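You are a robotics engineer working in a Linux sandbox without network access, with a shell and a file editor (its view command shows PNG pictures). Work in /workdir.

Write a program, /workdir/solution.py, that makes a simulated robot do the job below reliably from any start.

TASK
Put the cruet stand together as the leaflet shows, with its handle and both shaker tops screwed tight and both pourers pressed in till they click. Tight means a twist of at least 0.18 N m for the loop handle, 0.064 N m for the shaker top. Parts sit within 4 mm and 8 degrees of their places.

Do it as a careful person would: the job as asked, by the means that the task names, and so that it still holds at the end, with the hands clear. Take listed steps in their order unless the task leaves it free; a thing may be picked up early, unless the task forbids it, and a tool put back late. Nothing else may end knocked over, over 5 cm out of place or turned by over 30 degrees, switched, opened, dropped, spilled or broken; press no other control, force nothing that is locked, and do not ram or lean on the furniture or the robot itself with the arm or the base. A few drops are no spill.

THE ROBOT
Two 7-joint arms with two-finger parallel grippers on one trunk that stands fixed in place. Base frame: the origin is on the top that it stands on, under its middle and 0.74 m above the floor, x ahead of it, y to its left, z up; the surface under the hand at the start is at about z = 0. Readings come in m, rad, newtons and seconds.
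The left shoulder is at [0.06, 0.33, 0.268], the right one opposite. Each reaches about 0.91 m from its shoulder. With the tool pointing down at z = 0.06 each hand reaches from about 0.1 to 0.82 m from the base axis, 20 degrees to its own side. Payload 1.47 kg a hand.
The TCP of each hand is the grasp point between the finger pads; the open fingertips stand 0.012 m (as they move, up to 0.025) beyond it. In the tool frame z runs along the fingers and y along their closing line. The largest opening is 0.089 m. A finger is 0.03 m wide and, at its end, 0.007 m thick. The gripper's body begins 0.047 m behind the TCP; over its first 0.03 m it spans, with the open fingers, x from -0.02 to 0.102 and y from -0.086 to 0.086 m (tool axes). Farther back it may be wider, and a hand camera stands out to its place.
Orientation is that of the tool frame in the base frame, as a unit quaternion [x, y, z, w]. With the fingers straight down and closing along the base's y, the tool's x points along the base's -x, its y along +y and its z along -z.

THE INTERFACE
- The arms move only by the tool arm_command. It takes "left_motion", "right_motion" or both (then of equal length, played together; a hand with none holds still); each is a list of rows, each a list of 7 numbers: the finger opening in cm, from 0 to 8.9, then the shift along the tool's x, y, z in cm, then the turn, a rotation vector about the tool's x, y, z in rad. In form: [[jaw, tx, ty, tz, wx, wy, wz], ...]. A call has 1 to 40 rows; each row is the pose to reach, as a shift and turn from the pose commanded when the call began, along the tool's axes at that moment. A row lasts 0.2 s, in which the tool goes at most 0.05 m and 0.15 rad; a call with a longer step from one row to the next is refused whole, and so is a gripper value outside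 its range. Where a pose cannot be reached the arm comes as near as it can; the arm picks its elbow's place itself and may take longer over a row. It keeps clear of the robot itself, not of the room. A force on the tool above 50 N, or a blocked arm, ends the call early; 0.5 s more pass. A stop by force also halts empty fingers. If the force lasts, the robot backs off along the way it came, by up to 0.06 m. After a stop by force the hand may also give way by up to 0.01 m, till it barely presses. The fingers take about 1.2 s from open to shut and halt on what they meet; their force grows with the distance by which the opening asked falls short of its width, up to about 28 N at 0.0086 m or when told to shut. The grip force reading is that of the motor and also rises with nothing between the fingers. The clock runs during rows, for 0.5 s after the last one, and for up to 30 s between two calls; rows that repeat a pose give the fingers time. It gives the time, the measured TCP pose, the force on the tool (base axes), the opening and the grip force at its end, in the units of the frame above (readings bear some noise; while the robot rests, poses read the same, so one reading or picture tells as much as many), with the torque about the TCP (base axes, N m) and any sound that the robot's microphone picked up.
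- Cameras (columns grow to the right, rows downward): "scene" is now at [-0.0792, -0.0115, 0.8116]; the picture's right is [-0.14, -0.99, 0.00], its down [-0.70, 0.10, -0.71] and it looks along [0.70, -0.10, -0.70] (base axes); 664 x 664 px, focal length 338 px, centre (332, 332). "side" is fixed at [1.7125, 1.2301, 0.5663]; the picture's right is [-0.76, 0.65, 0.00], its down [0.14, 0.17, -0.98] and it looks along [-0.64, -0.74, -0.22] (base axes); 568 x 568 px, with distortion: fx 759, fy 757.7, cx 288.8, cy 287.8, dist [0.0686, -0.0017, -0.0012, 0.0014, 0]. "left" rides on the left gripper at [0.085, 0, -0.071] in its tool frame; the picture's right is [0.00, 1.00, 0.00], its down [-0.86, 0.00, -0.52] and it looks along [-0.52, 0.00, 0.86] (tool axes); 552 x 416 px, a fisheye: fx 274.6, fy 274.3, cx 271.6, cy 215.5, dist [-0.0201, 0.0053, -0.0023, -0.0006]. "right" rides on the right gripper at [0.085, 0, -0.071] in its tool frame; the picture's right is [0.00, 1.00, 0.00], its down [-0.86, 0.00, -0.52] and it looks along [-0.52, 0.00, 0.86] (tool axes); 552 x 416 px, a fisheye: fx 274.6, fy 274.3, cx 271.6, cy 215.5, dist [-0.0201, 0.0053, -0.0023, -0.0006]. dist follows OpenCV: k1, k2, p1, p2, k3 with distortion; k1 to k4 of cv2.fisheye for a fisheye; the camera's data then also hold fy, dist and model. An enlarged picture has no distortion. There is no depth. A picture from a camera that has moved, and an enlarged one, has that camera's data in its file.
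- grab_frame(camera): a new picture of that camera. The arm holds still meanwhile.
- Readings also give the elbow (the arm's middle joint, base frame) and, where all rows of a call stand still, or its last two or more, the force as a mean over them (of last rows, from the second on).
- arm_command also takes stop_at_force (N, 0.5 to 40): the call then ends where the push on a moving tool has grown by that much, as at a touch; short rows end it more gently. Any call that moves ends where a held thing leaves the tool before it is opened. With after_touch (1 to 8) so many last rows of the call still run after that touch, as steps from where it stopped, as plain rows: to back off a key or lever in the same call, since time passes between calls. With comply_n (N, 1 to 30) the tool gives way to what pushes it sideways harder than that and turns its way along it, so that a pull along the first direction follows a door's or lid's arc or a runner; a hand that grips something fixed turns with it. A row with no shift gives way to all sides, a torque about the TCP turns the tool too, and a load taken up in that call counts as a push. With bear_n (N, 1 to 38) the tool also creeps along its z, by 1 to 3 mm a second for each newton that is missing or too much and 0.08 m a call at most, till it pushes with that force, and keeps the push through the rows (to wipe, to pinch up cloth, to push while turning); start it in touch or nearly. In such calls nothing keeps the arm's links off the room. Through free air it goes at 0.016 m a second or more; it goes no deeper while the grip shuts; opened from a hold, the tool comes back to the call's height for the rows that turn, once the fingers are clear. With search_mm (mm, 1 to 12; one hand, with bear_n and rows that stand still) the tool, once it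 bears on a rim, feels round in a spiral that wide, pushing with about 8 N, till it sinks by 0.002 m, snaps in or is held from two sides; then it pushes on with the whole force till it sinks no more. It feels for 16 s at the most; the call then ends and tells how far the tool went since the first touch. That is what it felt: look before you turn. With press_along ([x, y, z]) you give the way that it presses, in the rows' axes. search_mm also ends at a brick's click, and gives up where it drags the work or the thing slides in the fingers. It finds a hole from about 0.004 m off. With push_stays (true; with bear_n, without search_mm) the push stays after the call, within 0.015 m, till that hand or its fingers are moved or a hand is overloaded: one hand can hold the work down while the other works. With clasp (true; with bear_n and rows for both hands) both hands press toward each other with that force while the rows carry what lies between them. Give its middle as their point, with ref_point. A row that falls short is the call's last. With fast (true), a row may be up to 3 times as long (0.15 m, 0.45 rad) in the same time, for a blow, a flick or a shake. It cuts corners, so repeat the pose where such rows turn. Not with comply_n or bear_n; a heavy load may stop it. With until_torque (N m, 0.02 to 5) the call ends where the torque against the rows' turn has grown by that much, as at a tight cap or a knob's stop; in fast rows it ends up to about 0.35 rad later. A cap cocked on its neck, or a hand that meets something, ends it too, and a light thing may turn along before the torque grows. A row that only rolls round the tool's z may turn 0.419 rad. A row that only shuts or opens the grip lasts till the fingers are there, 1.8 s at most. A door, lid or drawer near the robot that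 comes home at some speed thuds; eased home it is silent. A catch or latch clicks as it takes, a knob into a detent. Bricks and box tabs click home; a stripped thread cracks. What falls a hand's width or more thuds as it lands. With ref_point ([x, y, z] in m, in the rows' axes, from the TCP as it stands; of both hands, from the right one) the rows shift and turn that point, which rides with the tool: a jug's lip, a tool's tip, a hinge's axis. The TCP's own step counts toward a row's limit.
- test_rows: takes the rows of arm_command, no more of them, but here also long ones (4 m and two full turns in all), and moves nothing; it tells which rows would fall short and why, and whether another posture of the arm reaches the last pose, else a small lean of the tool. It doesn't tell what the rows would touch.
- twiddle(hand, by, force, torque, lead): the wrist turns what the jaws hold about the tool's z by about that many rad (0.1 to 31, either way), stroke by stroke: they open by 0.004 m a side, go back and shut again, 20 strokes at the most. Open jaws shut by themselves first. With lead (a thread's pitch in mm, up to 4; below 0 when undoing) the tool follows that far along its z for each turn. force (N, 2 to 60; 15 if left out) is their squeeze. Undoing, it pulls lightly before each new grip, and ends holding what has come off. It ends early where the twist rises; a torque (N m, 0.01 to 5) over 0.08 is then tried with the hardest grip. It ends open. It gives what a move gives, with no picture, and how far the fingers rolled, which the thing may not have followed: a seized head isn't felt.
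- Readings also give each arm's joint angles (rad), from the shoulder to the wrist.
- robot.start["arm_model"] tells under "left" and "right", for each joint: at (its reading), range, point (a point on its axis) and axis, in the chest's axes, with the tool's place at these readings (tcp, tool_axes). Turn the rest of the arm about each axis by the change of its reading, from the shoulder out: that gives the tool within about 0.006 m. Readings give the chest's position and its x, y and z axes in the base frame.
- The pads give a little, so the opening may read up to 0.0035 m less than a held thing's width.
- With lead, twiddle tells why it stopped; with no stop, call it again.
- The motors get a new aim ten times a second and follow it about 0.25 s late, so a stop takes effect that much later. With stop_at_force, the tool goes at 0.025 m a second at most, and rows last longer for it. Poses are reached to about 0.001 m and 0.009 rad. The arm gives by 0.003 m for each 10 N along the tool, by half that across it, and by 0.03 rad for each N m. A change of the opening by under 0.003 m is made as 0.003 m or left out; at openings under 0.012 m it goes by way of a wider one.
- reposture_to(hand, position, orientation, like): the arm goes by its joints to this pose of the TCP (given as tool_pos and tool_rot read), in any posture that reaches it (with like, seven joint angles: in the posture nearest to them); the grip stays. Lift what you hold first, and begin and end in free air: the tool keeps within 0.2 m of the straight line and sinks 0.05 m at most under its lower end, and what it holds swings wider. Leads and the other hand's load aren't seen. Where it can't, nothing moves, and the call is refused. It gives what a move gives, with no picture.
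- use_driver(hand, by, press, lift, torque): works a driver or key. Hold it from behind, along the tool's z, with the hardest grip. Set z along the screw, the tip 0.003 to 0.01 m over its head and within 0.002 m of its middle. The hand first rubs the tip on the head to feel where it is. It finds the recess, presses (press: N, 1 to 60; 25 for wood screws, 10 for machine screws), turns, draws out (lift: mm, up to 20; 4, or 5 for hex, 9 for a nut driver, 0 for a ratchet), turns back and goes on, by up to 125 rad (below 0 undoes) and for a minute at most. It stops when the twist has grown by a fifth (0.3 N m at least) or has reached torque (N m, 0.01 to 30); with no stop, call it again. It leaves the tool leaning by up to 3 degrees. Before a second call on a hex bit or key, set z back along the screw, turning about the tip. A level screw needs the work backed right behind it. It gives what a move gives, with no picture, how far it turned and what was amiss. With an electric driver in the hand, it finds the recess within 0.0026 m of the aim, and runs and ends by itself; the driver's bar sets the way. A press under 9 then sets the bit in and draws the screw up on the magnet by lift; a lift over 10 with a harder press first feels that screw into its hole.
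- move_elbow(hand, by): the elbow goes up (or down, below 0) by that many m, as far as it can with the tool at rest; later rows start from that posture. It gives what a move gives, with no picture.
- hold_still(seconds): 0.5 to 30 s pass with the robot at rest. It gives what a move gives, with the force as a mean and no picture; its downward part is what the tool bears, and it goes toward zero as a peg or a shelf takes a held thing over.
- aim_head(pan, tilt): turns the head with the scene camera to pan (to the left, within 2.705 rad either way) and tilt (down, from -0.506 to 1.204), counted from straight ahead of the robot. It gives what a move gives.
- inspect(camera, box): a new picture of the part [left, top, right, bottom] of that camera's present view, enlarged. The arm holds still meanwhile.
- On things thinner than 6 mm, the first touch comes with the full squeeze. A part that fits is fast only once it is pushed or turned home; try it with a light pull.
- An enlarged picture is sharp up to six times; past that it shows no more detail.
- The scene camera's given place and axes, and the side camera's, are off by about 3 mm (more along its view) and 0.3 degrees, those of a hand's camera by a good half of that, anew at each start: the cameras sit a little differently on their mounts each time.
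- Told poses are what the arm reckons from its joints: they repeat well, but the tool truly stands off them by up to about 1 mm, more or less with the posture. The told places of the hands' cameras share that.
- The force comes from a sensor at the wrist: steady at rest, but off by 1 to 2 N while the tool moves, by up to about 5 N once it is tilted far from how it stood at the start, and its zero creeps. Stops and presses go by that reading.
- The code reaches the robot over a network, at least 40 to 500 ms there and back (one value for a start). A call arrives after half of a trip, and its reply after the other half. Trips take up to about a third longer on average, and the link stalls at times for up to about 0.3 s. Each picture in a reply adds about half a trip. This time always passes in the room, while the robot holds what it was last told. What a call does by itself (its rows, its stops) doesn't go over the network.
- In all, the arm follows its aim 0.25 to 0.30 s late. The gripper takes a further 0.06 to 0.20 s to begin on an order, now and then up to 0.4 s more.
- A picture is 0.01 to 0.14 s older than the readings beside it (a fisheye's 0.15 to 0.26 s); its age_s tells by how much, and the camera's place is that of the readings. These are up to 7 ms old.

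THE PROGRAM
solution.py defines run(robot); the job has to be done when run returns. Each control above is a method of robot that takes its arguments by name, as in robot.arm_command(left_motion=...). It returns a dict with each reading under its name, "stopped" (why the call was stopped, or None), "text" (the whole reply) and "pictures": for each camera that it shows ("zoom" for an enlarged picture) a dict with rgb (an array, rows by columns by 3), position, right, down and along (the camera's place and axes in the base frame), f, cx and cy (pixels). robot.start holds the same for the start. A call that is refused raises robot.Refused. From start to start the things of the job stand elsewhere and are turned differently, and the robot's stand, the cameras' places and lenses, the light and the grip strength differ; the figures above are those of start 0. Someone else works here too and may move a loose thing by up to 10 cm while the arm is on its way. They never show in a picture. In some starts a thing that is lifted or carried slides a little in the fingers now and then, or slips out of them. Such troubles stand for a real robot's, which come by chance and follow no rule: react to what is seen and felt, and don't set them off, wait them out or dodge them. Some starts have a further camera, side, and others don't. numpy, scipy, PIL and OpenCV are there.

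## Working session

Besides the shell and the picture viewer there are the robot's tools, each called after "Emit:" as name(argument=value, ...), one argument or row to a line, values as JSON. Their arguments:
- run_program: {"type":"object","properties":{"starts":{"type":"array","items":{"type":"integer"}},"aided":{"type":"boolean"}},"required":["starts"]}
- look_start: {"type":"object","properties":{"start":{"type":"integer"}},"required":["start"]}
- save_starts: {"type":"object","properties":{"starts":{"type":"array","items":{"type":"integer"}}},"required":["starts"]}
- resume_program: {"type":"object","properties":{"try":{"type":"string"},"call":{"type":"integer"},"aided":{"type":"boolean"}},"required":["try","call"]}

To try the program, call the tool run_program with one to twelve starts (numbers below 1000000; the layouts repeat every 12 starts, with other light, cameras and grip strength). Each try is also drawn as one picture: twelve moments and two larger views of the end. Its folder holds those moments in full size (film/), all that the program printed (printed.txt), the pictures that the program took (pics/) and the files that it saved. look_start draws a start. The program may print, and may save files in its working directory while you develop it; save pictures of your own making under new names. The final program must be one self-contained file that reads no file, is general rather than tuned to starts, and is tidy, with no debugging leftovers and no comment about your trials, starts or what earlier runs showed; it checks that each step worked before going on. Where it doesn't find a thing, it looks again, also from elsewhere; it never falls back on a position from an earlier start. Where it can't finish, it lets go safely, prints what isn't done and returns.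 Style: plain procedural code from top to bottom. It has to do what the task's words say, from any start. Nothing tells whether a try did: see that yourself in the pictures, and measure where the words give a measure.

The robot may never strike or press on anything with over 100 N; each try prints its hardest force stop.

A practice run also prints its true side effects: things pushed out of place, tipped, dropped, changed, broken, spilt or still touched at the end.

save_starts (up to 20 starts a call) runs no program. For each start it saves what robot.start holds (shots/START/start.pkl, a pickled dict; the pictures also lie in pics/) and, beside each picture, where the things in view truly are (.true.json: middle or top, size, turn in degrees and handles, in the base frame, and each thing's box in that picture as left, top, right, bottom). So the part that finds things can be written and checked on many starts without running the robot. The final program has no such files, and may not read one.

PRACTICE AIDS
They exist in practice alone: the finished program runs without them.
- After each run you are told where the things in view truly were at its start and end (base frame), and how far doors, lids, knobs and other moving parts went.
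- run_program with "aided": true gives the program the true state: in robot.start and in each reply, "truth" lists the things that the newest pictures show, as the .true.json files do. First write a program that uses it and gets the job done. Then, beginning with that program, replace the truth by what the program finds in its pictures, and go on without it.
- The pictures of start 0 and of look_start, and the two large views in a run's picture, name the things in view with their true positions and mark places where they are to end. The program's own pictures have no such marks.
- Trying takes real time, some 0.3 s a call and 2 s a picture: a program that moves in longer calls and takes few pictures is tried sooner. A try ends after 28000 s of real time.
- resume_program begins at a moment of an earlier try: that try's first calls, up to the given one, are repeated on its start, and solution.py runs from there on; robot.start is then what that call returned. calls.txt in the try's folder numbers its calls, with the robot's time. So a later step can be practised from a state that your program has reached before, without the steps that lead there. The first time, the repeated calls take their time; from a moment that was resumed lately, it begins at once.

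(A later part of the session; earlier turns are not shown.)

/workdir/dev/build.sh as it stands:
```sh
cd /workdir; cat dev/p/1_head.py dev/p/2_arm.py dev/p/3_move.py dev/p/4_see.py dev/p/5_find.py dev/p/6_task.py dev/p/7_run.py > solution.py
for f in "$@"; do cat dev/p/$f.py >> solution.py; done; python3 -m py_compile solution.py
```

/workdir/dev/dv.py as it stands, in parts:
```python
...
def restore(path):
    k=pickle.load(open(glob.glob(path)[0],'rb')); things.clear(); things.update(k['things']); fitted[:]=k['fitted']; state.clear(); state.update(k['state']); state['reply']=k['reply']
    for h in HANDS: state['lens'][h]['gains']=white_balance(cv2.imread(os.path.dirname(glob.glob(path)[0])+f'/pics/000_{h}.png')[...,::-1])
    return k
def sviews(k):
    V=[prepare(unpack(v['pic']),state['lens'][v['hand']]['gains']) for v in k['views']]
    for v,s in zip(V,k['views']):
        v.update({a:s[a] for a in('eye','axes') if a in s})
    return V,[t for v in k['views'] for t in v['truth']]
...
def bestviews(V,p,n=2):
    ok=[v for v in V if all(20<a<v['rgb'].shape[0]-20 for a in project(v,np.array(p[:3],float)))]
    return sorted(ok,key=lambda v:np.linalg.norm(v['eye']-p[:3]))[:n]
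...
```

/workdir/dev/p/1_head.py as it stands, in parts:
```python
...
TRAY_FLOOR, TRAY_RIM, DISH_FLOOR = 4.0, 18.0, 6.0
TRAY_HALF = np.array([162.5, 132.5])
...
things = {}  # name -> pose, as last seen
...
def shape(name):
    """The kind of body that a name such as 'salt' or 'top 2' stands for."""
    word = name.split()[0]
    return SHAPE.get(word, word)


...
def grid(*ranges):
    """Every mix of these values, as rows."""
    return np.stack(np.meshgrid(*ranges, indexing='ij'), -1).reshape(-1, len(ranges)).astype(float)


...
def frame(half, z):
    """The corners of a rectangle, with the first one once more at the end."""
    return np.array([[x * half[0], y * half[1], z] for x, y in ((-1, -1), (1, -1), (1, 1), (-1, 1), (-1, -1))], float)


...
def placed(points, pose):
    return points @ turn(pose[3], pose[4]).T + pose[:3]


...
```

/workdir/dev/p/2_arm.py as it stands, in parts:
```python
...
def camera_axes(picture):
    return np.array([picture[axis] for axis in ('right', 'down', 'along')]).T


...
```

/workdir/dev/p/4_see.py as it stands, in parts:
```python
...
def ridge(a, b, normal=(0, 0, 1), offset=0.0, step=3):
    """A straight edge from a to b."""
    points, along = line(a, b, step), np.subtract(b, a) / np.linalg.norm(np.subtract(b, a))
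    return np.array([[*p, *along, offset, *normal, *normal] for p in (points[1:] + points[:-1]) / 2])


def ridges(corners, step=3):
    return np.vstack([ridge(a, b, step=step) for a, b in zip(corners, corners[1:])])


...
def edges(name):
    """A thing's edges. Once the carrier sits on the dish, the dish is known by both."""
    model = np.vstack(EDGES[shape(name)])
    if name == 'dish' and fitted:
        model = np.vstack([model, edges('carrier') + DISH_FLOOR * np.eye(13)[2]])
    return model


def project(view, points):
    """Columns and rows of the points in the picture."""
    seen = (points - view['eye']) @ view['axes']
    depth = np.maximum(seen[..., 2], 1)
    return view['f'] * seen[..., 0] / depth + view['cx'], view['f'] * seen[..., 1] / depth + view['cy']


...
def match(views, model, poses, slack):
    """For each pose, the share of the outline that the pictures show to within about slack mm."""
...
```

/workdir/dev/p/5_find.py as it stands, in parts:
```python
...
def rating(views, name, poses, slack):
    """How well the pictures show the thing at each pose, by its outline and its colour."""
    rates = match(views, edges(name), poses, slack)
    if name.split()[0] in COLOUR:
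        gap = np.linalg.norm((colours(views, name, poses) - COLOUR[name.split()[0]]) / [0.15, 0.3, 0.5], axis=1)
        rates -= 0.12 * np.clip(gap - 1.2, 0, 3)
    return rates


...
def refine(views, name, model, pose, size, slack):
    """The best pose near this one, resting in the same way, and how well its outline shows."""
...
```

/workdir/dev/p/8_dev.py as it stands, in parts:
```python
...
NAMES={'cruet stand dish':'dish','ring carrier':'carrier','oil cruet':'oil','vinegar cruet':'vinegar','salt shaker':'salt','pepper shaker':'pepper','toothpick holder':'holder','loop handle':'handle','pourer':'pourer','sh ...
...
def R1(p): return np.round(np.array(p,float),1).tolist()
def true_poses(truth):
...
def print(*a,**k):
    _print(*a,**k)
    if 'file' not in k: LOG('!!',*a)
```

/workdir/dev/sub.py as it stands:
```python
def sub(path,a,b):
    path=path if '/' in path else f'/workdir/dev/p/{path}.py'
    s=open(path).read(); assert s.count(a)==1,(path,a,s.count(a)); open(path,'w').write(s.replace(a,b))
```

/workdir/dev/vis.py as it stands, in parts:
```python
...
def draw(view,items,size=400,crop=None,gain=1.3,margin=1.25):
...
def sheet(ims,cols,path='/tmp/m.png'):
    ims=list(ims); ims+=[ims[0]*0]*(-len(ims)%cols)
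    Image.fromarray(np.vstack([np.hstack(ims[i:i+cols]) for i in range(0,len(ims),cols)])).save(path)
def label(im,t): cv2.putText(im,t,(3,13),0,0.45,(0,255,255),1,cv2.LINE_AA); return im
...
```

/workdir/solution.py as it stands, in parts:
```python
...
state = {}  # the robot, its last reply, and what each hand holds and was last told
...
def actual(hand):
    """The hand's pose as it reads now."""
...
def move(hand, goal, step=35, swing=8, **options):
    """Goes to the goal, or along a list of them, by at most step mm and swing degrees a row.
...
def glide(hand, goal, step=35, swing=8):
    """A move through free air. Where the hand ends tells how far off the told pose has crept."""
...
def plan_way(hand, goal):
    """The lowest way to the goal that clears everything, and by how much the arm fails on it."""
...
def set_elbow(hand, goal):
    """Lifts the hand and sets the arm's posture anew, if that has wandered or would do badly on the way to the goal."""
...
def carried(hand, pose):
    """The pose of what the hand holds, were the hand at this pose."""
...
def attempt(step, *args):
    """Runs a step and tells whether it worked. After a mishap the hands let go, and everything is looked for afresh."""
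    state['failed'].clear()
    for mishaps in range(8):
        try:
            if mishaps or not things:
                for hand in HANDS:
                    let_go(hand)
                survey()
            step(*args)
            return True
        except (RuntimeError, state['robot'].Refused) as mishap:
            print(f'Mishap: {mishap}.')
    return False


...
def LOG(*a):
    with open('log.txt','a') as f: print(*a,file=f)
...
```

```bash
cd /workdir; cat > /tmp/e.py <<'E'
exec(open('/workdir/dev/sub.py').read())
sub('5_find',"rates -= 0.12 * np.clip(gap - 1.2, 0, 3)","rates -= (0.4 if shape(name) == 'tray' else 0.12) * np.clip(gap - 1.2, 0, 3)")
E
python3 /tmp/e.py; cat > /tmp/u.py <<'E'
exec(open('/workdir/dev/dv.py').read())
k=restore('runs/044_start40/s002.pkl'); V,T=sviews(k)
t=[t for t in T if 'right cruet tray' in t['name']][0]; print(t)
p=np.array([*np.array(t['centre'][:2])*1000,0,t['yaw']-90,0])
m=ridges(frame(TRAY_HALF, TRAY_RIM), 5)
ims=[]
for c in frame(TRAY_HALF,TRAY_RIM)[:4]:
    q=placed(c,p)
    for v in bestviews(V,q,2):
        u,w=project(v,q); ims.append(draw(v,[(m,p)],330,crop=(u,w,45*v['f']/np.linalg.norm(v['eye']-q))))
sheet(ims,4)
E
python3 /tmp/u.py
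```

```text
{'name': 'right cruet tray', 'centre': [0.547, 0.175, 0.008], 'size': [0.265, 0.325, 0.016], 'yaw': 90.0, 'tilt': 0, 'foot_top_z': [0.0, 0.016]}
```

View /tmp/m.png

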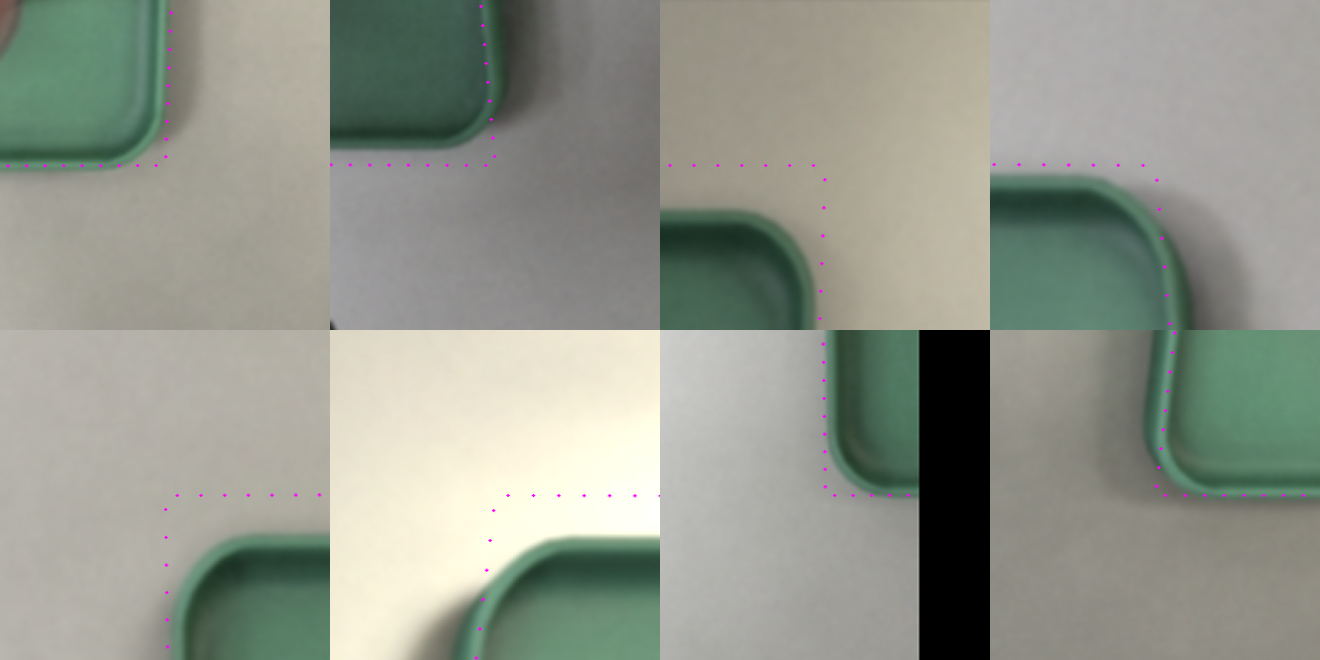

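```bash
cd /workdir; cat > /tmp/u.py <<'E'
exec(open('/workdir/dev/dv.py').read())
k=restore('runs/044_start40/s002.pkl'); V,T=sviews(k)
t=[t for t in T if 'right cruet tray' in t['name']][0]
p=np.array([*np.array(t['centre'][:2])*1000,0,t['yaw']-90,0])
for i,(v,s) in enumerate(zip(V,k['views'])):
    out=[]
    for nm,a,b in (('near',(-162.5,-110,16),(-162.5,110,16)),('far',(162.5,-110,16),(162.5,110,16))):
        m=ridge(a,b); d=np.arange(-15,15.1,.5); P=p+grid(d,[0],[0],[0],[0]); r=match([v],m,P,0.7)
        if r.max()>.3: out.append((nm,[float(d[j]) for j in range(1,len(d)-1) if r[j]>max(r[j-1],r[j+1],.3)]))
    for n,q,c in true_poses(s['truth']):
        if n in('salt','top','vinegar','holder'):
            f,r=refine([v],n,edges(n),q,2,.7)
            if r>.35: out.append((n,R1((f-q)[:2])))
    print(i,s['hand'],R1(v['eye']),R1([v['f'],v['cx'],v['cy']]),v['rgb'].shape[0],np.abs(camera_axes(s['pic'])-v['axes']).max().round(3),out)
E
python3 /tmp/u.py | cut -c1-250
```

```text
0 left [532.8, 100.2, 429.9] [802.6, 20.4, 380.5] 552 0.001 [('near', [-2.5, 0.5, 4.0]), ('vinegar', [-3.0, 0.0]), ('salt', [-4.2, -0.8])]
1 left [532.8, 100.2, 429.9] [798.7, 538.3, 380.4] 552 0.001 [('near', [-2.0, 0.5, 4.0]), ('vinegar', [-2.8, -0.8]), ('salt', [-4.2, -0.8]), ('top', [-4.5, -2.8]), ('top', [-4.5, -0.2])]
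2 left [532.8, 100.2, 429.9] [574.0, 39.7, 658.9] 552 0.002 [('far', [-9.5, -7.5]), ('salt', [-4.2, -0.5]), ('holder', [-5.0, -0.2])]
3 left [532.8, 100.2, 429.9] [568.6, 520.9, 657.8] 552 0.002 [('far', [-13.5, -9.5, -7.0]), ('salt', [-4.2, -0.2]), ('holder', [-5.2, -0.2]), ('top', [-4.5, -2.8]), ('top', [-4.2, -0.2])]
4 left [532.8, 290.3, 430.9] [800.9, 17.2, 380.4] 552 0.002 [('near', [-2.0, 1.0, 4.5]), ('vinegar', [-3.0, 0.8]), ('salt', [-4.0, 0.8]), ('top', [-4.0, 0.2])]
5 left [532.8, 290.3, 430.9] [801.5, 535.2, 376.8] 552 0.002 [('top', [-3.5, -1.2])]
6 left [532.8, 290.3, 430.9] [572.3, 36.9, 658.5] 552 0.002 [('far', [-8.5, -6.0]), ('salt', [-3.8, 1.0]), ('holder', [-4.2, 0.8]), ('top', [-4.0, 0.5])]
7 left [532.8, 290.3, 430.9] [573.4, 518.6, 656.5] 552 0.002 [('top', [-3.5, -1.0])]
8 left [533.1, 480.6, 430.4] [800.9, 17.2, 380.4] 552 0.002 [('near', [-2.5, -0.5, 1.0, 5.5]), ('top', [-3.8, -1.0])]
9 left [533.1, 480.6, 430.4] [798.7, 538.3, 380.4] 552 0.002 []
10 left [533.1, 480.6, 430.4] [572.3, 36.9, 658.5] 552 0.002 [('far', [-8.0, -6.0]), ('top', [-3.5, -1.0]), ('top', [-3.8, 0.5])]
11 left [533.1, 480.6, 430.4] [570.3, 518.1, 658.1] 552 0.002 []
12 right [534.0, -99.0, 430.2] [802.6, 17.3, 373.1] 552 0.003 []
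13 right [534.0, -99.0, 430.2] [802.6, 535.2, 373.3] 552 0.003 [('near', [3.5, 6.0, 9.5]), ('vinegar', [1.8, -1.8]), ('salt', [0.8, -1.5])]
14 right [534.0, -99.0, 430.2] [577.2, 33.1, 654.9] 552 0.003 []
15 right [534.0, -99.0, 430.2] [575.4, 515.9, 656.9] 552 0.003 [('far', [-9.5, -3.5, -1.0]), ('salt', [1.0, -1.5]), ('holder', [0.2, -1.5]), ('top', [1.2, -1.2])]
16 right [533.6, -290.1, 430.4] [799.8, 14.1, 376.6] 552 0.003 []
17 right [533.6, -290.1, 430.4] [803.7, 532.0, 376.9] 552 0.003 []
18 right [533.6, -290.1, 430.4] [570.6, 34.1, 658.2] 552 0.003 []
19 right [533.6, -290.1, 430.4] [575.4, 515.9, 656.9] 552 0.003 []
20 right [533.5, -480.4, 431.4] [799.8, 14.1, 376.6] 552 0.003 []
21 right [533.5, -480.4, 431.4] [804.8, 532.0, 373.4] 552 0.003 []
22 right [533.5, -480.4, 431.4] [574.0, 33.6, 656.6] 552 0.003 []
23 right [533.5, -480.4, 431.4] [575.4, 515.9, 656.9] 552 0.003 []
```

```bash
cd /workdir; cat dev/p/9_exp.py; cat > dev/p/9_drop.py <<'E'


# ---- drop experiment
DROP=dict(done=set(),rng=None,parts=('handle','holder','pepper','salt','top 1','top 2','oil','vinegar','pourer 1','pourer 2'),chance=0.6,low=0.1)
_travel=travel
def travel(hand,goal):
    held=state['held'][hand]
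    if DROP['rng'] is None: DROP['rng']=np.random.default_rng(int(abs(state['robot'].start['left_tool_pos'][1]*1e5)+state['robot'].start['pictures']['left']['rgb'].sum()))
    if held and sys._getframe(1).f_code.co_name=='deliver' and held['name'] in DROP['parts'] and held['name'] not in DROP['done']:
        DROP['done'].add(held['name'])
        if DROP['rng'].random()<DROP['chance']:
            set_elbow(hand,goal); way,_=plan_way(hand,np.asarray(goal,float)); share=DROP['rng'].uniform(DROP['low'],1); n=max(5,int(share*(len(way)-1)))
            glide(hand,way[:n],25); LOG('   DROP',held['name'],round(share,2),R1(carried(hand,actual(hand))))
            state['jaw'][hand]=state['opening']; state['held'][hand]=None; move(hand,way[n:n+4],25)
            raise RuntimeError(f'the {held["name"]} was dropped')
    return _travel(hand,goal)
E
bash dev/build.sh 8_dev 9_drop; sed -i 's/for mishaps in range(8)/for mishaps in range(6)/' solution.py
```

```text
def trial(name):
    hand = nearer_hand(name)
    if not state.get(name):
        state[name] = True
        roll_clear(hand, name)
    make_ready(hand, name)
STEPS[:] = [('a', trial, 'pourer 1'), ('b', trial, 'pourer 2')]
```

Emit:
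run_program(
  starts=[60,61,62,63,64,65,66,67],
  aided=true,
)

```text
start 60: the program ran to its end; ended at 559 s after 322 calls; force stops 0; side effects: none; picture: runs/045_start60/film.png
truly, at the start (base frame, m): cruet stand dish middle [0.567, -0.19, 0.044], turned -154.0 degrees; ring carrier middle [0.497, -0.463, 0.038], turned 78.0 degrees; oil cruet middle [0.66, -0.442, 0.059], turned 78.0 degrees; vinegar cruet middle [0.447, 0.105, 0.059], turned 90.0 degrees; salt shaker middle [0.547, 0.105, 0.035], turned 90.0 degrees; pepper shaker middle [0.643, -0.52, 0.035], turned 78.0 degrees; toothpick holder middle [0.637, 0.1, 0.038], turned 90.0 degrees; loop handle middle [0.568, -0.581, 0.052], turned 78.0 degrees; pourer middle [0.484, 0.172, 0.016], turned -130.0 degrees; pourer middle [0.447, 0.282, 0.016], turned -134.0 degrees; shaker top middle [0.542, 0.334, 0.009], turned -163.0 degrees; shaker top middle [0.647, 0.332, 0.009], turned 12.0 degrees; cruet leaflet middle [0.222, -0.08, 0.133], turned 88.0 degrees; right cruet tray middle [0.547, 0.175, 0.008], turned 90.0 degrees
truly, at the end (base frame, m): cruet stand dish middle [0.498, -0.07, 0.044], turned -170.0 degrees; ring carrier middle [0.497, -0.062, 0.04], turned -170.0 degrees; oil cruet middle [0.66, -0.442, 0.059], turned 77.0 degrees; vinegar cruet middle [0.447, 0.105, 0.059], turned 90.0 degrees; salt shaker middle [0.547, 0.105, 0.035], turned 90.0 degrees; pepper shaker middle [0.642, -0.52, 0.035], turned 77.0 degrees; toothpick holder middle [0.637, 0.1, 0.038], turned 90.0 degrees; loop handle middle [0.506, -0.138, 0.032], turned -168.0 degrees; pourer middle [0.484, 0.172, 0.016], turned -130.0 degrees; pourer middle [0.447, 0.282, 0.016],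 turned -134.0 degrees; shaker top middle [0.542, 0.334, 0.009], turned -163.0 degrees; shaker top middle [0.647, 0.332, 0.009], turned 12.0 degrees; red staff t-shirt middle [0.512, 0.487, 0.044], its own corners (two of the hem, then the upper outer ends) [[0.521, 0.393, 0.005], [0.493, 0.497, 0.002], [0.642, 0.406, 0.012], [0.453, 0.417, 0.001]], the middle of its top edge [0.545, 0.598, 0.005], 12% lying open; left cruet tray middle [0.546, -0.493, 0.01], turned 77.0 degrees
Mishap: the handle has slipped out of the fingers.
Mishap: the handle is not where it should be.
Mishap: the handle is not where it should be.
Mishap: the handle is not where it should be.
Mishap: the handle is not where it should be.
Mishap: the handle is not where it should be.
Not done: screwing on the handle; setting in the holder; setting in the pepper; setting in the salt; screwing on top 1; screwing on top 2; setting in the oil; setting in the vinegar; pressing in pourer 1; pressing in pourer 2.

start 61: the program ran to its end; ended at 953 s after 599 calls; force stops 0; side effects: none; picture: runs/045_start61/film.png
truly, at the start (base frame, m): cruet stand dish middle [0.516, 0.138, 0.044], turned 177.0 degrees; ring carrier middle [0.425, -0.17, 0.038], turned 99.0 degrees; oil cruet middle [0.569, -0.092, 0.059], turned 99.0 degrees; vinegar cruet middle [0.411, 0.348, 0.059], turned 90.0 degrees; salt shaker middle [0.511, 0.349, 0.035], turned 90.0 degrees; pepper shaker middle [0.581, -0.171, 0.035], turned 99.0 degrees; toothpick holder middle [0.601, 0.344, 0.038], turned 90.0 degrees; loop handle middle [0.533, -0.254, 0.052], turned 99.0 degrees; pourer middle [0.417, 0.42, 0.016], turned 71.0 degrees; pourer middle [0.606, 0.579, 0.012], turned 175.0 degrees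; shaker top middle [0.495, 0.446, 0.013], turned 137.0 degrees; shaker top middle [0.565, 0.394, 0.013], turned 75.0 degrees; right cruet tray middle [0.511, 0.419, 0.008], turned 90.0 degrees; cruet leaflet middle [0.169, 0.005, 0.133], turned 89.0 degrees; red staff t-shirt middle [0.463, 0.737, 0.044], its own corners (two of the hem, then the upper outer ends) [[0.472, 0.642, 0.005], [0.444, 0.747, 0.002], [0.592, 0.656, 0.012], [0.403, 0.667, 0.001]], the middle of its top edge [0.495, 0.848, 0.005], 12% lying open; left cruet tray middle [0.482, -0.181, 0.01], turned 99.0 degrees
truly, at the end (base frame, m): cruet stand dish middle [0.498, 0.07, 0.044], turned -171.0 degrees; ring carrier middle [0.496, 0.078, 0.04], turned -170.0 degrees; oil cruet middle [0.569, -0.092, 0.059], turned 99.0 degrees; vinegar cruet middle [0.411, 0.348, 0.059], turned 90.0 degrees; salt shaker middle [0.555, 0.209, 0.016], turned -30.0 degrees; pepper shaker middle [0.448, 0.088, 0.037], turned 79.0 degrees; toothpick holder middle [0.489, 0.12, 0.04], turned -129.0 degrees; loop handle middle [0.498, 0.07, 0.122], turned 13.0 degrees; pourer middle [0.415, 0.421, 0.016], turned 161.0 degrees; pourer middle [0.606, 0.579, 0.012], turned 175.0 degrees; shaker top middle [0.495, 0.446, 0.013], turned 137.0 degrees; shaker top middle [0.565, 0.394, 0.013], turned 75.0 degrees; right cruet tray middle [0.511, 0.419, 0.008], turned 90.0 degrees; red staff t-shirt middle [0.463, 0.737, 0.044], its own corners (two of the hem, then the upper outer ends) [[0.472, 0.642, 0.005], [0.444, 0.747, 0.002], [0.592, 0.656, 0.012], [0.403, 0.667, 0.001]], the middle of its top edge [0.495, 0.848, 0.005], 12% lying open; left cruet tray middle [0.482, -0.181, 0.01], turned 99.0 degrees
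Mishap: the handle was dropped.
Mishap: the pepper was dropped.
Mishap: the salt was dropped.
Mishap: there is no room to take the salt.
Mishap: there is no room to take the salt.
Mishap: there is no room to take the salt.
Mishap: there is no room to take the salt.
Mishap: there is no room to take the salt.
Not done: setting in the salt; screwing on top 1; screwing on top 2; setting in the oil; setting in the vinegar; pressing in pourer 1; pressing in pourer 2.

start 62: the program ran to its end; ended at 850 s after 548 calls; force stops 0; side effects: none; picture: runs/045_start62/film.png
truly, at the start (base frame, m): cruet stand dish middle [0.638, -0.126, 0.044], turned -172.0 degrees; ring carrier middle [0.466, -0.446, 0.038], turned 86.0 degrees; oil cruet middle [0.624, -0.401, 0.059], turned 86.0 degrees; vinegar cruet middle [0.447, 0.105, 0.059], turned 90.0 degrees; salt shaker middle [0.547, 0.105, 0.035], turned 90.0 degrees; pepper shaker middle [0.619, -0.481, 0.035], turned 86.0 degrees; toothpick holder middle [0.637, 0.1, 0.038], turned 90.0 degrees; loop handle middle [0.554, -0.552, 0.052], turned 86.0 degrees; pourer middle [0.598, 0.222, 0.016], turned -60.0 degrees; pourer middle [0.594, 0.294, 0.017], turned -76.0 degrees; shaker top middle [0.491, 0.182, 0.013], turned -74.0 degrees; shaker top middle [0.505, 0.341, 0.009], turned 60.0 degrees; cruet leaflet middle [0.223, -0.061, 0.133], turned 90.0 degrees; right cruet tray middle [0.547, 0.175, 0.008], turned 90.0 degrees; red staff t-shirt middle [0.513, 0.487, 0.044], its own corners (two of the hem, then the upper outer ends) [[0.521, 0.392, 0.005], [0.494, 0.497, 0.002], [0.642, 0.406, 0.012], [0.453, 0.417, 0.001]], the middle of its top edge [0.545, 0.597, 0.005], 12% lying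 open
truly, at the end (base frame, m): cruet stand dish middle [0.502, -0.079, 0.044], turned -170.0 degrees; ring carrier middle [0.501, -0.072, 0.04], turned -171.0 degrees; oil cruet middle [0.624, -0.401, 0.059], turned 86.0 degrees; vinegar cruet middle [0.447, 0.105, 0.059], turned 90.0 degrees; salt shaker middle [0.543, -0.046, 0.037], turned 130.0 degrees; pepper shaker middle [0.452, -0.061, 0.037], turned 177.0 degrees; toothpick holder middle [0.494, -0.03, 0.04], turned 120.0 degrees; loop handle middle [0.502, -0.079, 0.122], turned -163.0 degrees; pourer middle [0.596, 0.22, 0.016], turned -144.0 degrees; pourer middle [0.594, 0.294, 0.017], turned -76.0 degrees; shaker top middle [0.582, -0.004, 0.009], turned 169.0 degrees; shaker top middle [0.505, 0.341, 0.009], turned 60.0 degrees; red staff t-shirt middle [0.513, 0.487, 0.044], its own corners (two of the hem, then the upper outer ends) [[0.521, 0.392, 0.005], [0.494, 0.497, 0.002], [0.642, 0.406, 0.012], [0.453, 0.417, 0.001]], the middle of its top edge [0.545, 0.597, 0.005], 12% lying open; left cruet tray middle [0.519, -0.469, 0.01], turned 86.0 degrees
Mishap: the pepper was dropped.
Mishap: the top 1 was dropped.
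Mishap: the top 1 lies the other way up.
Mishap: there is no room to take the top 1.
Mishap: there is no room to take the top 1.
Mishap: there is no room to take the top 1.
Mishap: there is no room to take the top 1.
Not done: screwing on top 1; screwing on top 2; setting in the oil; setting in the vinegar; pressing in pourer 1; pressing in pourer 2.

start 63: the program ran to its end; ended at 1567 s after 852 calls; force stops 0; side effects: none; picture: runs/045_start63/film.png
truly, at the start (base frame, m): cruet stand dish middle [0.522, -0.132, 0.044], turned 4.0 degrees; ring carrier middle [0.448, -0.5, 0.038], turned 91.0 degrees; oil cruet middle [0.602, -0.443, 0.059], turned 91.0 degrees; vinegar cruet middle [0.447, 0.105, 0.059], turned 90.0 degrees; salt shaker middle [0.547, 0.105, 0.035], turned 90.0 degrees; pepper shaker middle [0.603, -0.523, 0.035], turned 91.0 degrees; toothpick holder middle [0.637, 0.1, 0.038], turned 90.0 degrees; loop handle middle [0.543, -0.598, 0.052], turned 91.0 degrees; pourer middle [0.543, 0.19, 0.016], turned -87.0 degrees; pourer middle [0.451, 0.175, 0.016], turned 150.0 degrees; shaker top middle [0.599, 0.204, 0.013], turned -80.0 degrees; shaker top middle [0.484, 0.338, 0.009], turned -84.0 degrees; cruet leaflet middle [0.227, -0.126, 0.133], turned 88.0 degrees; right cruet tray middle [0.547, 0.175, 0.008], turned 90.0 degrees; red staff t-shirt middle [0.512, 0.487, 0.044], its own corners (two of the hem, then the upper outer ends) [[0.521, 0.393, 0.005], [0.493, 0.497, 0.002], [0.642, 0.406, 0.012], [0.453, 0.417, 0.001]], the middle of its top edge [0.545, 0.598, 0.005], 12% lying open
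truly, at the end (base frame, m): cruet stand dish middle [0.501, -0.069, 0.044], turned 9.0 degrees; ring carrier middle [0.5, -0.061, 0.04], turned -170.0 degrees; oil cruet middle [0.602, -0.442, 0.059], turned 91.0 degrees; vinegar cruet middle [0.447, 0.105, 0.059], turned 90.0 degrees; salt shaker middle [0.547, 0.105, 0.035], turned 90.0 degrees; pepper shaker middle [0.603, -0.522, 0.035], turned 91.0 degrees; toothpick holder middle [0.55, 0.008, 0.033], turned 100.0 degrees; loop handle middle [0.501, -0.069, 0.122], turned 11.0 degrees; pourer middle [0.541, 0.19, 0.016], turned -174.0 degrees; pourer middle [0.45, 0.174, 0.016], turned -127.0 degrees; shaker top middle [0.599, 0.204, 0.013], turned -80.0 degrees; shaker top middle [0.484, 0.338, 0.009], turned -84.0 degrees; red staff t-shirt middle [0.512, 0.487, 0.044], its own corners (two of the hem, then the upper outer ends) [[0.521, 0.393, 0.005], [0.493, 0.497, 0.002], [0.642, 0.406, 0.012], [0.453, 0.417, 0.001]], the middle of its top edge [0.545, 0.598, 0.005], 12% lying open; left cruet tray middle [0.503, -0.519, 0.01], turned 91.0 degrees
Mishap: the handle was dropped.
Mishap: the handle is not where it should be.
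Mishap: the handle is not where it should be.
Mishap: the holder was dropped.
Mishap: the holder is not where it should be.
Mishap: the holder is nowhere to be seen.
Mishap: the holder is nowhere to be seen.
Mishap: the holder is nowhere to be seen.
Mishap: the holder is nowhere to be seen.
Not done: setting in the holder; setting in the pepper; setting in the salt; screwing on top 1; screwing on top 2; setting in the oil; setting in the vinegar; pressing in pourer 1; pressing in pourer 2.

start 64: the program ran to its end; ended at 634 s after 320 calls; force stops 0; side effects: none; picture: runs/045_start64/film.png
truly, at the start (base frame, m): cruet stand dish middle [0.627, -0.084, 0.044], turned -78.0 degrees; ring carrier middle [0.467, -0.416, 0.038], turned 93.0 degrees; oil cruet middle [0.619, -0.353, 0.059], turned 93.0 degrees; vinegar cruet middle [0.447, 0.105, 0.059], turned 90.0 degrees; salt shaker middle [0.547, 0.105, 0.035], turned 90.0 degrees; pepper shaker middle [0.623, -0.433, 0.035], turned 93.0 degrees; toothpick holder middle [0.637, 0.1, 0.038], turned 90.0 degrees; loop handle middle [0.566, -0.511, 0.052], turned 93.0 degrees; pourer middle [0.485, 0.283, 0.016], turned -39.0 degrees; pourer middle [0.657, 0.176, 0.016], turned 58.0 degrees; shaker top middle [0.591, 0.345, 0.009], turned -152.0 degrees; shaker top middle [0.556, 0.157, 0.013], turned -49.0 degrees; cruet leaflet middle [0.219, -0.264, 0.133], turned 91.0 degrees; right cruet tray middle [0.547, 0.175, 0.008], turned 90.0 degrees; left cruet tray middle [0.523, -0.433, 0.01], turned 93.0 degrees; red staff t-shirt middle [0.512, 0.487, 0.044], its own corners (two of the hem, then the upper outer ends) [[0.521, 0.393, 0.005], [0.493, 0.497, 0.002], [0.642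, 0.406, 0.012], [0.453, 0.417, 0.001]], the middle of its top edge [0.545, 0.598, 0.005], 12% lying open
truly, at the end (base frame, m): cruet stand dish middle [0.497, -0.08, 0.044], turned -79.0 degrees; ring carrier middle [0.496, -0.071, 0.04], turned -170.0 degrees; oil cruet middle [0.619, -0.353, 0.059], turned 93.0 degrees; vinegar cruet middle [0.447, 0.105, 0.059], turned 90.0 degrees; salt shaker middle [0.547, 0.105, 0.035], turned 90.0 degrees; pepper shaker middle [0.623, -0.433, 0.035], turned 93.0 degrees; toothpick holder middle [0.637, 0.1, 0.038], turned 90.0 degrees; loop handle middle [0.507, -0.123, 0.044], turned -161.0 degrees; pourer middle [0.485, 0.283, 0.016], turned -39.0 degrees; pourer middle [0.657, 0.176, 0.016], turned 58.0 degrees; shaker top middle [0.591, 0.345, 0.009], turned -152.0 degrees; shaker top middle [0.556, 0.157, 0.013], turned -49.0 degrees; red staff t-shirt middle [0.512, 0.487, 0.044], its own corners (two of the hem, then the upper outer ends) [[0.521, 0.393, 0.005], [0.493, 0.497, 0.002], [0.642, 0.406, 0.012], [0.453, 0.417, 0.001]], the middle of its top edge [0.545, 0.598, 0.005], 12% lying open; left cruet tray middle [0.523, -0.433, 0.01], turned 93.0 degrees; cruet leaflet middle [0.219, -0.264, 0.133], turned 91.0 degrees
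Mishap: the handle was dropped.
Mishap: the handle is not where it should be.
Mishap: the handle is not where it should be.
Mishap: the handle is not where it should be.
Mishap: the handle is not where it should be.
Mishap: the handle is not where it should be.
Not done: screwing on the handle; setting in the holder; setting in the pepper; setting in the salt; screwing on top 1; screwing on top 2; setting in the oil; setting in the vinegar; pressing in pourer 1; pressing in pourer 2.

start 65: the program ran to its end; ended at 1409 s after 959 calls; force stops 0; side effects: none; picture: runs/045_start65/film.png
truly, at the start (base frame, m): cruet stand dish middle [0.586, -0.139, 0.044], turned 12.0 degrees; ring carrier middle [0.47, -0.462, 0.038], turned 98.0 degrees; oil cruet middle [0.616, -0.387, 0.059], turned 98.0 degrees; vinegar cruet middle [0.468, 0.095, 0.059], turned 96.0 degrees; salt shaker middle [0.567, 0.106, 0.035], turned 96.0 degrees; pepper shaker middle [0.627, -0.466, 0.035], turned 98.0 degrees; toothpick holder middle [0.657, 0.111, 0.038], turned 96.0 degrees; loop handle middle [0.577, -0.548, 0.052], turned 98.0 degrees; pourer middle [0.673, 0.288, 0.016], turned -13.0 degrees; pourer middle [0.584, 0.257, 0.016], turned -43.0 degrees; shaker top middle [0.468, 0.194, 0.013], turned 83.0 degrees; shaker top middle [0.56, 0.185, 0.013], turned 75.0 degrees; cruet leaflet middle [0.223, -0.038, 0.133], turned 86.0 degrees; right cruet tray middle [0.56, 0.176, 0.008], turned 96.0 degrees; red staff t-shirt middle [0.513, 0.487, 0.044], its own corners (two of the hem, then the upper outer ends) [[0.521, 0.392, 0.005], [0.494, 0.497, 0.002], [0.642, 0.406, 0.012], [0.453, 0.417, 0.001]], the middle of its top edge [0.545, 0.597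, 0.005], 12% lying open
truly, at the end (base frame, m): cruet stand dish middle [0.501, -0.08, 0.044], turned 9.0 degrees; ring carrier middle [0.5, -0.072, 0.04], turned -170.0 degrees; oil cruet middle [0.616, -0.386, 0.059], turned 98.0 degrees; vinegar cruet middle [0.468, 0.095, 0.059], turned 96.0 degrees; salt shaker middle [0.542, -0.047, 0.037], turned 61.0 degrees; pepper shaker middle [0.452, -0.063, 0.037], turned 59.0 degrees; toothpick holder middle [0.493, -0.031, 0.04], turned -127.0 degrees; loop handle middle [0.501, -0.08, 0.122], turned -170.0 degrees; pourer middle [0.673, 0.286, 0.016], turned -95.0 degrees; pourer middle [0.582, 0.255, 0.016], turned -125.0 degrees; shaker top middle [0.542, -0.047, 0.065], turned -97.0 degrees; shaker top middle [0.591, -0.009, 0.009], turned -92.0 degrees; red staff t-shirt middle [0.513, 0.487, 0.044], its own corners (two of the hem, then the upper outer ends) [[0.521, 0.392, 0.005], [0.494, 0.497, 0.002], [0.642, 0.406, 0.012], [0.453, 0.417, 0.001]], the middle of its top edge [0.545, 0.597, 0.005], 12% lying open; left cruet tray middle [0.527, -0.474, 0.01], turned 98.0 degrees
Mishap: the handle was dropped.
Mishap: the handle is not where it should be.
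Mishap: the holder was dropped.
Mishap: the holder is not where it should be.
Mishap: the pepper was dropped.
Mishap: the salt was dropped.
Mishap: the top 1 was dropped.
Mishap: the top 2 was dropped.
Mishap: the top 2 lies the other way up.
Mishap: there is no room to take the top 2.
Mishap: there is no room to take the top 2.
Mishap: there is no room to take the top 2.
Mishap: there is no room to take the top 2.
Not done: screwing on top 2; setting in the oil; setting in the vinegar; pressing in pourer 1; pressing in pourer 2.

start 66: the program ran to its end; ended at 1431 s after 862 calls; force stops 0; side effects: none; picture: runs/045_start66/film.png
truly, at the start (base frame, m): cruet stand dish middle [0.563, -0.036, 0.044], turned 49.0 degrees; ring carrier middle [0.437, -0.322, 0.038], turned 81.0 degrees; oil cruet middle [0.598, -0.292, 0.059], turned 81.0 degrees; vinegar cruet middle [0.389, 0.264, 0.059], turned 89.0 degrees; salt shaker middle [0.489, 0.261, 0.035], turned 89.0 degrees; pepper shaker middle [0.585, -0.371, 0.035], turned 81.0 degrees; toothpick holder middle [0.579, 0.254, 0.038], turned 89.0 degrees; loop handle middle [0.514, -0.436, 0.052], turned 81.0 degrees; pourer middle [0.445, 0.474, 0.015], turned 97.0 degrees; pourer middle [0.391, 0.329, 0.016], turned -118.0 degrees; shaker top middle [0.607, 0.337, 0.013], turned -64.0 degrees; shaker top middle [0.481, 0.35, 0.013], turned 137.0 degrees; right cruet tray middle [0.491, 0.331, 0.008], turned 89.0 degrees; red staff t-shirt middle [0.462, 0.637, 0.044], its own corners (two of the hem, then the upper outer ends) [[0.471, 0.543, 0.005], [0.443, 0.647, 0.002], [0.592, 0.556, 0.012], [0.403, 0.567, 0.001]], the middle of its top edge [0.495, 0.748, 0.005], 12%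 lying open; cruet leaflet middle [0.169, 0.002, 0.133], turned 87.0 degrees
truly, at the end (base frame, m): cruet stand dish middle [0.5, 0.007, 0.044], turned -51.0 degrees; ring carrier middle [0.506, 0.013, 0.04], turned 129.0 degrees; oil cruet middle [0.499, -0.04, 0.061], turned 151.0 degrees; vinegar cruet middle [0.454, 0.016, 0.061], turned 105.0 degrees; salt shaker middle [0.551, -0.013, 0.037], turned -24.0 degrees; pepper shaker middle [0.491, 0.06, 0.037], turned 138.0 degrees; toothpick holder middle [0.539, 0.039, 0.04], turned 118.0 degrees; loop handle middle [0.5, 0.007, 0.122], turned -50.0 degrees; pourer middle [0.454, 0.016, 0.131], turned -150.0 degrees; pourer middle [0.499, -0.04, 0.131], turned -120.0 degrees; shaker top middle [0.491, 0.06, 0.065], turned 116.0 degrees; shaker top middle [0.551, -0.013, 0.065], turned -96.0 degrees; red staff t-shirt middle [0.462, 0.637, 0.044], its own corners (two of the hem, then the upper outer ends) [[0.471, 0.543, 0.005], [0.443, 0.647, 0.002], [0.592, 0.556, 0.012], [0.403, 0.567, 0.001]], the middle of its top edge [0.495, 0.748, 0.005], 12% lying open; left cruet tray middle [0.487, -0.35, 0.01], turned 81.0 degrees; right cruet tray middle [0.491, 0.331, 0.008], turned 89.0 degrees
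Mishap: the handle was dropped.
Mishap: the pepper was dropped.
Mishap: the top 2 was dropped.
Mishap: the vinegar was dropped.
Mishap: the pourer 1 was dropped.
The cruet stand is together.

start 67: the program ran to its end; ended at 448 s after 310 calls; force stops 0; side effects: none; picture: runs/045_start67/film.png
truly, at the start (base frame, m): cruet stand dish middle [0.516, 0.134, 0.044], turned 83.0 degrees; ring carrier middle [0.42, -0.179, 0.038], turned 88.0 degrees; oil cruet middle [0.577, -0.13, 0.059], turned 88.0 degrees; vinegar cruet middle [0.397, 0.355, 0.059], turned 90.0 degrees; salt shaker middle [0.497, 0.355, 0.035], turned 90.0 degrees; pepper shaker middle [0.574, -0.21, 0.035], turned 88.0 degrees; toothpick holder middle [0.587, 0.35, 0.038], turned 90.0 degrees; loop handle middle [0.511, -0.283, 0.052], turned 88.0 degrees; pourer middle [0.411, 0.452, 0.016], turned -83.0 degrees; pourer middle [0.496, 0.588, 0.012], turned 29.0 degrees; shaker top middle [0.535, 0.417, 0.013], turned -179.0 degrees; shaker top middle [0.472, 0.435, 0.013], turned 14.0 degrees; right cruet tray middle [0.497, 0.425, 0.008], turned 90.0 degrees; cruet leaflet middle [0.176, -0.006, 0.133], turned 93.0 degrees; left cruet tray middle [0.474, -0.201, 0.01], turned 88.0 degrees
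truly, at the end (base frame, m): cruet stand dish middle [0.5, 0.05, 0.044], turned 100.0 degrees; ring carrier middle [0.499, 0.058, 0.04], turned -170.0 degrees; oil cruet middle [0.577, -0.129, 0.059], turned 88.0 degrees; vinegar cruet middle [0.397, 0.355, 0.059], turned 90.0 degrees; salt shaker middle [0.497, 0.355, 0.035], turned 90.0 degrees; pepper shaker middle [0.574, -0.209, 0.035], turned 88.0 degrees; toothpick holder middle [0.587, 0.35, 0.038], turned 90.0 degrees; loop handle middle [0.489, -0.047, 0.01], turned -95.0 degrees; pourer middle [0.411, 0.452, 0.016], turned -83.0 degrees; pourer middle [0.496, 0.588, 0.012], turned 29.0 degrees; shaker top middle [0.535, 0.417, 0.013], turned -179.0 degrees; shaker top middle [0.472, 0.435, 0.013], turned 14.0 degrees; right cruet tray middle [0.497, 0.425, 0.008], turned 90.0 degrees; red staff t-shirt middle [0.462, 0.737, 0.044], its own corners (two of the hem, then the upper outer ends) [[0.471, 0.643, 0.005], [0.443, 0.747, 0.002], [0.592, 0.656, 0.012], [0.403, 0.667, 0.001]], the middle of its top edge [0.495, 0.848, 0.005], 12% lying open; left cruet tray middle [0.474, -0.201, 0.01], turned 88.0 degrees
Mishap: the handle was dropped.
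Mishap: the handle is not where it should be.
Mishap: there is no room to take the handle.
Mishap: there is no room to take the handle.
Mishap: there is no room to take the handle.
Mishap: there is no room to take the handle.
Not done: screwing on the handle; setting in the holder; setting in the pepper; setting in the salt; screwing on top 1; screwing on top 2; setting in the oil; setting in the vinegar; pressing in pourer 1; pressing in pourer 2.
```

```bash
cd /workdir; grep -H -E 'DROP|left the tool' runs/045_*/log.txt | grep -v fit_pourer | sed 's/runs.045_start//; s/.log.txt: *//' | cut -c1-110; cat > /tmp/u.py <<'E'
exec(open('/workdir/dev/dv.py').read())
ims=[]
for s,nm in ((60,'handle'),(61,'salt'),(62,'top'),(63,'holder'),(64,'handle'),(65,'top'),(67,'handle')):
    f=sorted(glob.glob(f'runs/045_start{s}/s0*.pkl'))[-1]; k=restore(f); V,T=sviews(k)
    c=[t for t in T if NAMES.get(t['name'])==nm and t['tilt']>10]; t=c[0]; p=np.array(t['centre'])*1000
    print(s,f[-8:],nm,p,t['yaw'],t['tilt'],'dish',R1(things['dish']),{n:R1(q) for n,q in things.items() if n.startswith(nm)})
    v=bestviews(V,p,1)[0]; u,w=project(v,p); r=int(90*v['f']/np.linalg.norm(v['eye']-p))
    ims.append(label(cv2.resize(cv2.getRectSubPix(v['rgb'],(2*r,2*r),(float(u),float(w))),(340,340),interpolation=cv2.INTER_CUBIC),f'{s} {nm}'))
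sheet(ims,4)
E
python3 /tmp/u.py
```

```text
60#106 205 travel<travel r [505.1, -122.0, 161.0, -163.4, 0.1] F[0.0, -0.6, -0.1] T0.01 w0.0 [0.55, 0.14, -0.1
61DROP handle 0.54 [485.9, -103.7, 23.6, 151.2, 0.2]
61DROP pepper 0.13 [567.1, -164.4, 44.1, 170.0, 0.0]
61DROP salt 0.41 [557.9, 264.5, 35.8, 180.0, 0.1]
62DROP pepper 0.88 [446.5, -104.5, 160.8, -22.0, 0.2]
62DROP top 1 0.71 [571.1, 46.1, 36.1, 66.5, 0.0]
63DROP handle 0.61 [519.2, -282.5, 35.4, -60.0, 0.2]
63DROP holder 0.51 [565.6, 41.6, 35.9, -140.0, 0.1]
64DROP handle 0.79 [513.4, -162.8, 35.7, -103.9, 0.1]
65DROP handle 0.74 [520.0, -199.2, 35.8, 120.2, 0.0]
65DROP holder 0.73 [533.2, 7.7, 36.2, 168.5, 0.3]
65DROP pepper 0.58 [438.4, -271.6, 88.2, -106.4, 0.1]
65DROP salt 0.18 [565.8, 90.8, 24.3, 160.0, 0.0]
65DROP top 1 0.51 [561.1, 109.7, 23.9, 51.6, 0.3]
65DROP top 2 0.49 [579.5, 26.5, 43.5, 109.9, 0.2]
66DROP handle 0.54 [506.3, -207.7, 35.7, 55.6, 0.1]
66DROP pepper 0.76 [429.7, -83.5, 54.7, 0.2, 0.1]
66DROP top 2 0.43 [549.3, 223.1, 36.1, -88.8, 0.1]
66DROP vinegar 0.43 [376.8, 157.9, 36.3, 170.0, 0.0]
66DROP pourer 1 0.34 [472.1, 226.1, 46.9, -122.2, 90.0]
67DROP handle 0.91 [500.4, 36.3, 105.6, -57.6, 0.2]
60 s031.pkl handle [ 506. -138.   32.] -168.0 58 dish [499.1, -69.7, 0.0, -169.9, 0.0] {'handle': [359.0, 562.8, 0.0, 252.4, 0.0]}
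61 s076.pkl salt [553. 209.  16.] -30.0 90 dish [497.7, 70.2, 0.0, -170.3, 0.0] {'salt': [568.9, 236.1, 16.0, -119.8, 90.0]}
62 s073.pkl top [582.  -4.   9.] 169.0 180 dish [502.2, -79.0, 0.0, -170.3, 0.0] {'top 1': [582.6, -4.6, 18.0, 0.0, 180.0], 'top 2': [504.8, 340.5, 0.0, 0.0, 0.0]}
63 s058.pkl holder [550.   8.  33.] 100.0 47 dish [501.0, -68.3, 0.0, -170.1, 0.0] {'holder': [540.5, -584.8, 4.0, 0.0, 0.0]}
64 s031.pkl handle [ 507. -123.   44.] -161.0 47 dish [497.7, -80.5, 0.0, -169.8, 0.0] {'handle': [348.2, -564.0, 0.0, 290.2, 0.0]}
65 s098.pkl top [591.  -9.   9.] -92.0 180 dish [500.5, -79.8, 0.0, -170.6, 0.0] {'top 1': [543.4, -48.6, 56.2, 49.6, 0.0], 'top 2': [591.5, -9.6, 18.0, 0.0, 180.0]}
67 s031.pkl handle [489. -47.  10.] -95.0 88 dish [499.6, 50.7, 0.0, -170.1, 0.0] {'handle': [534.8, -50.4, 8.0, 175.9, 93.0]}
```

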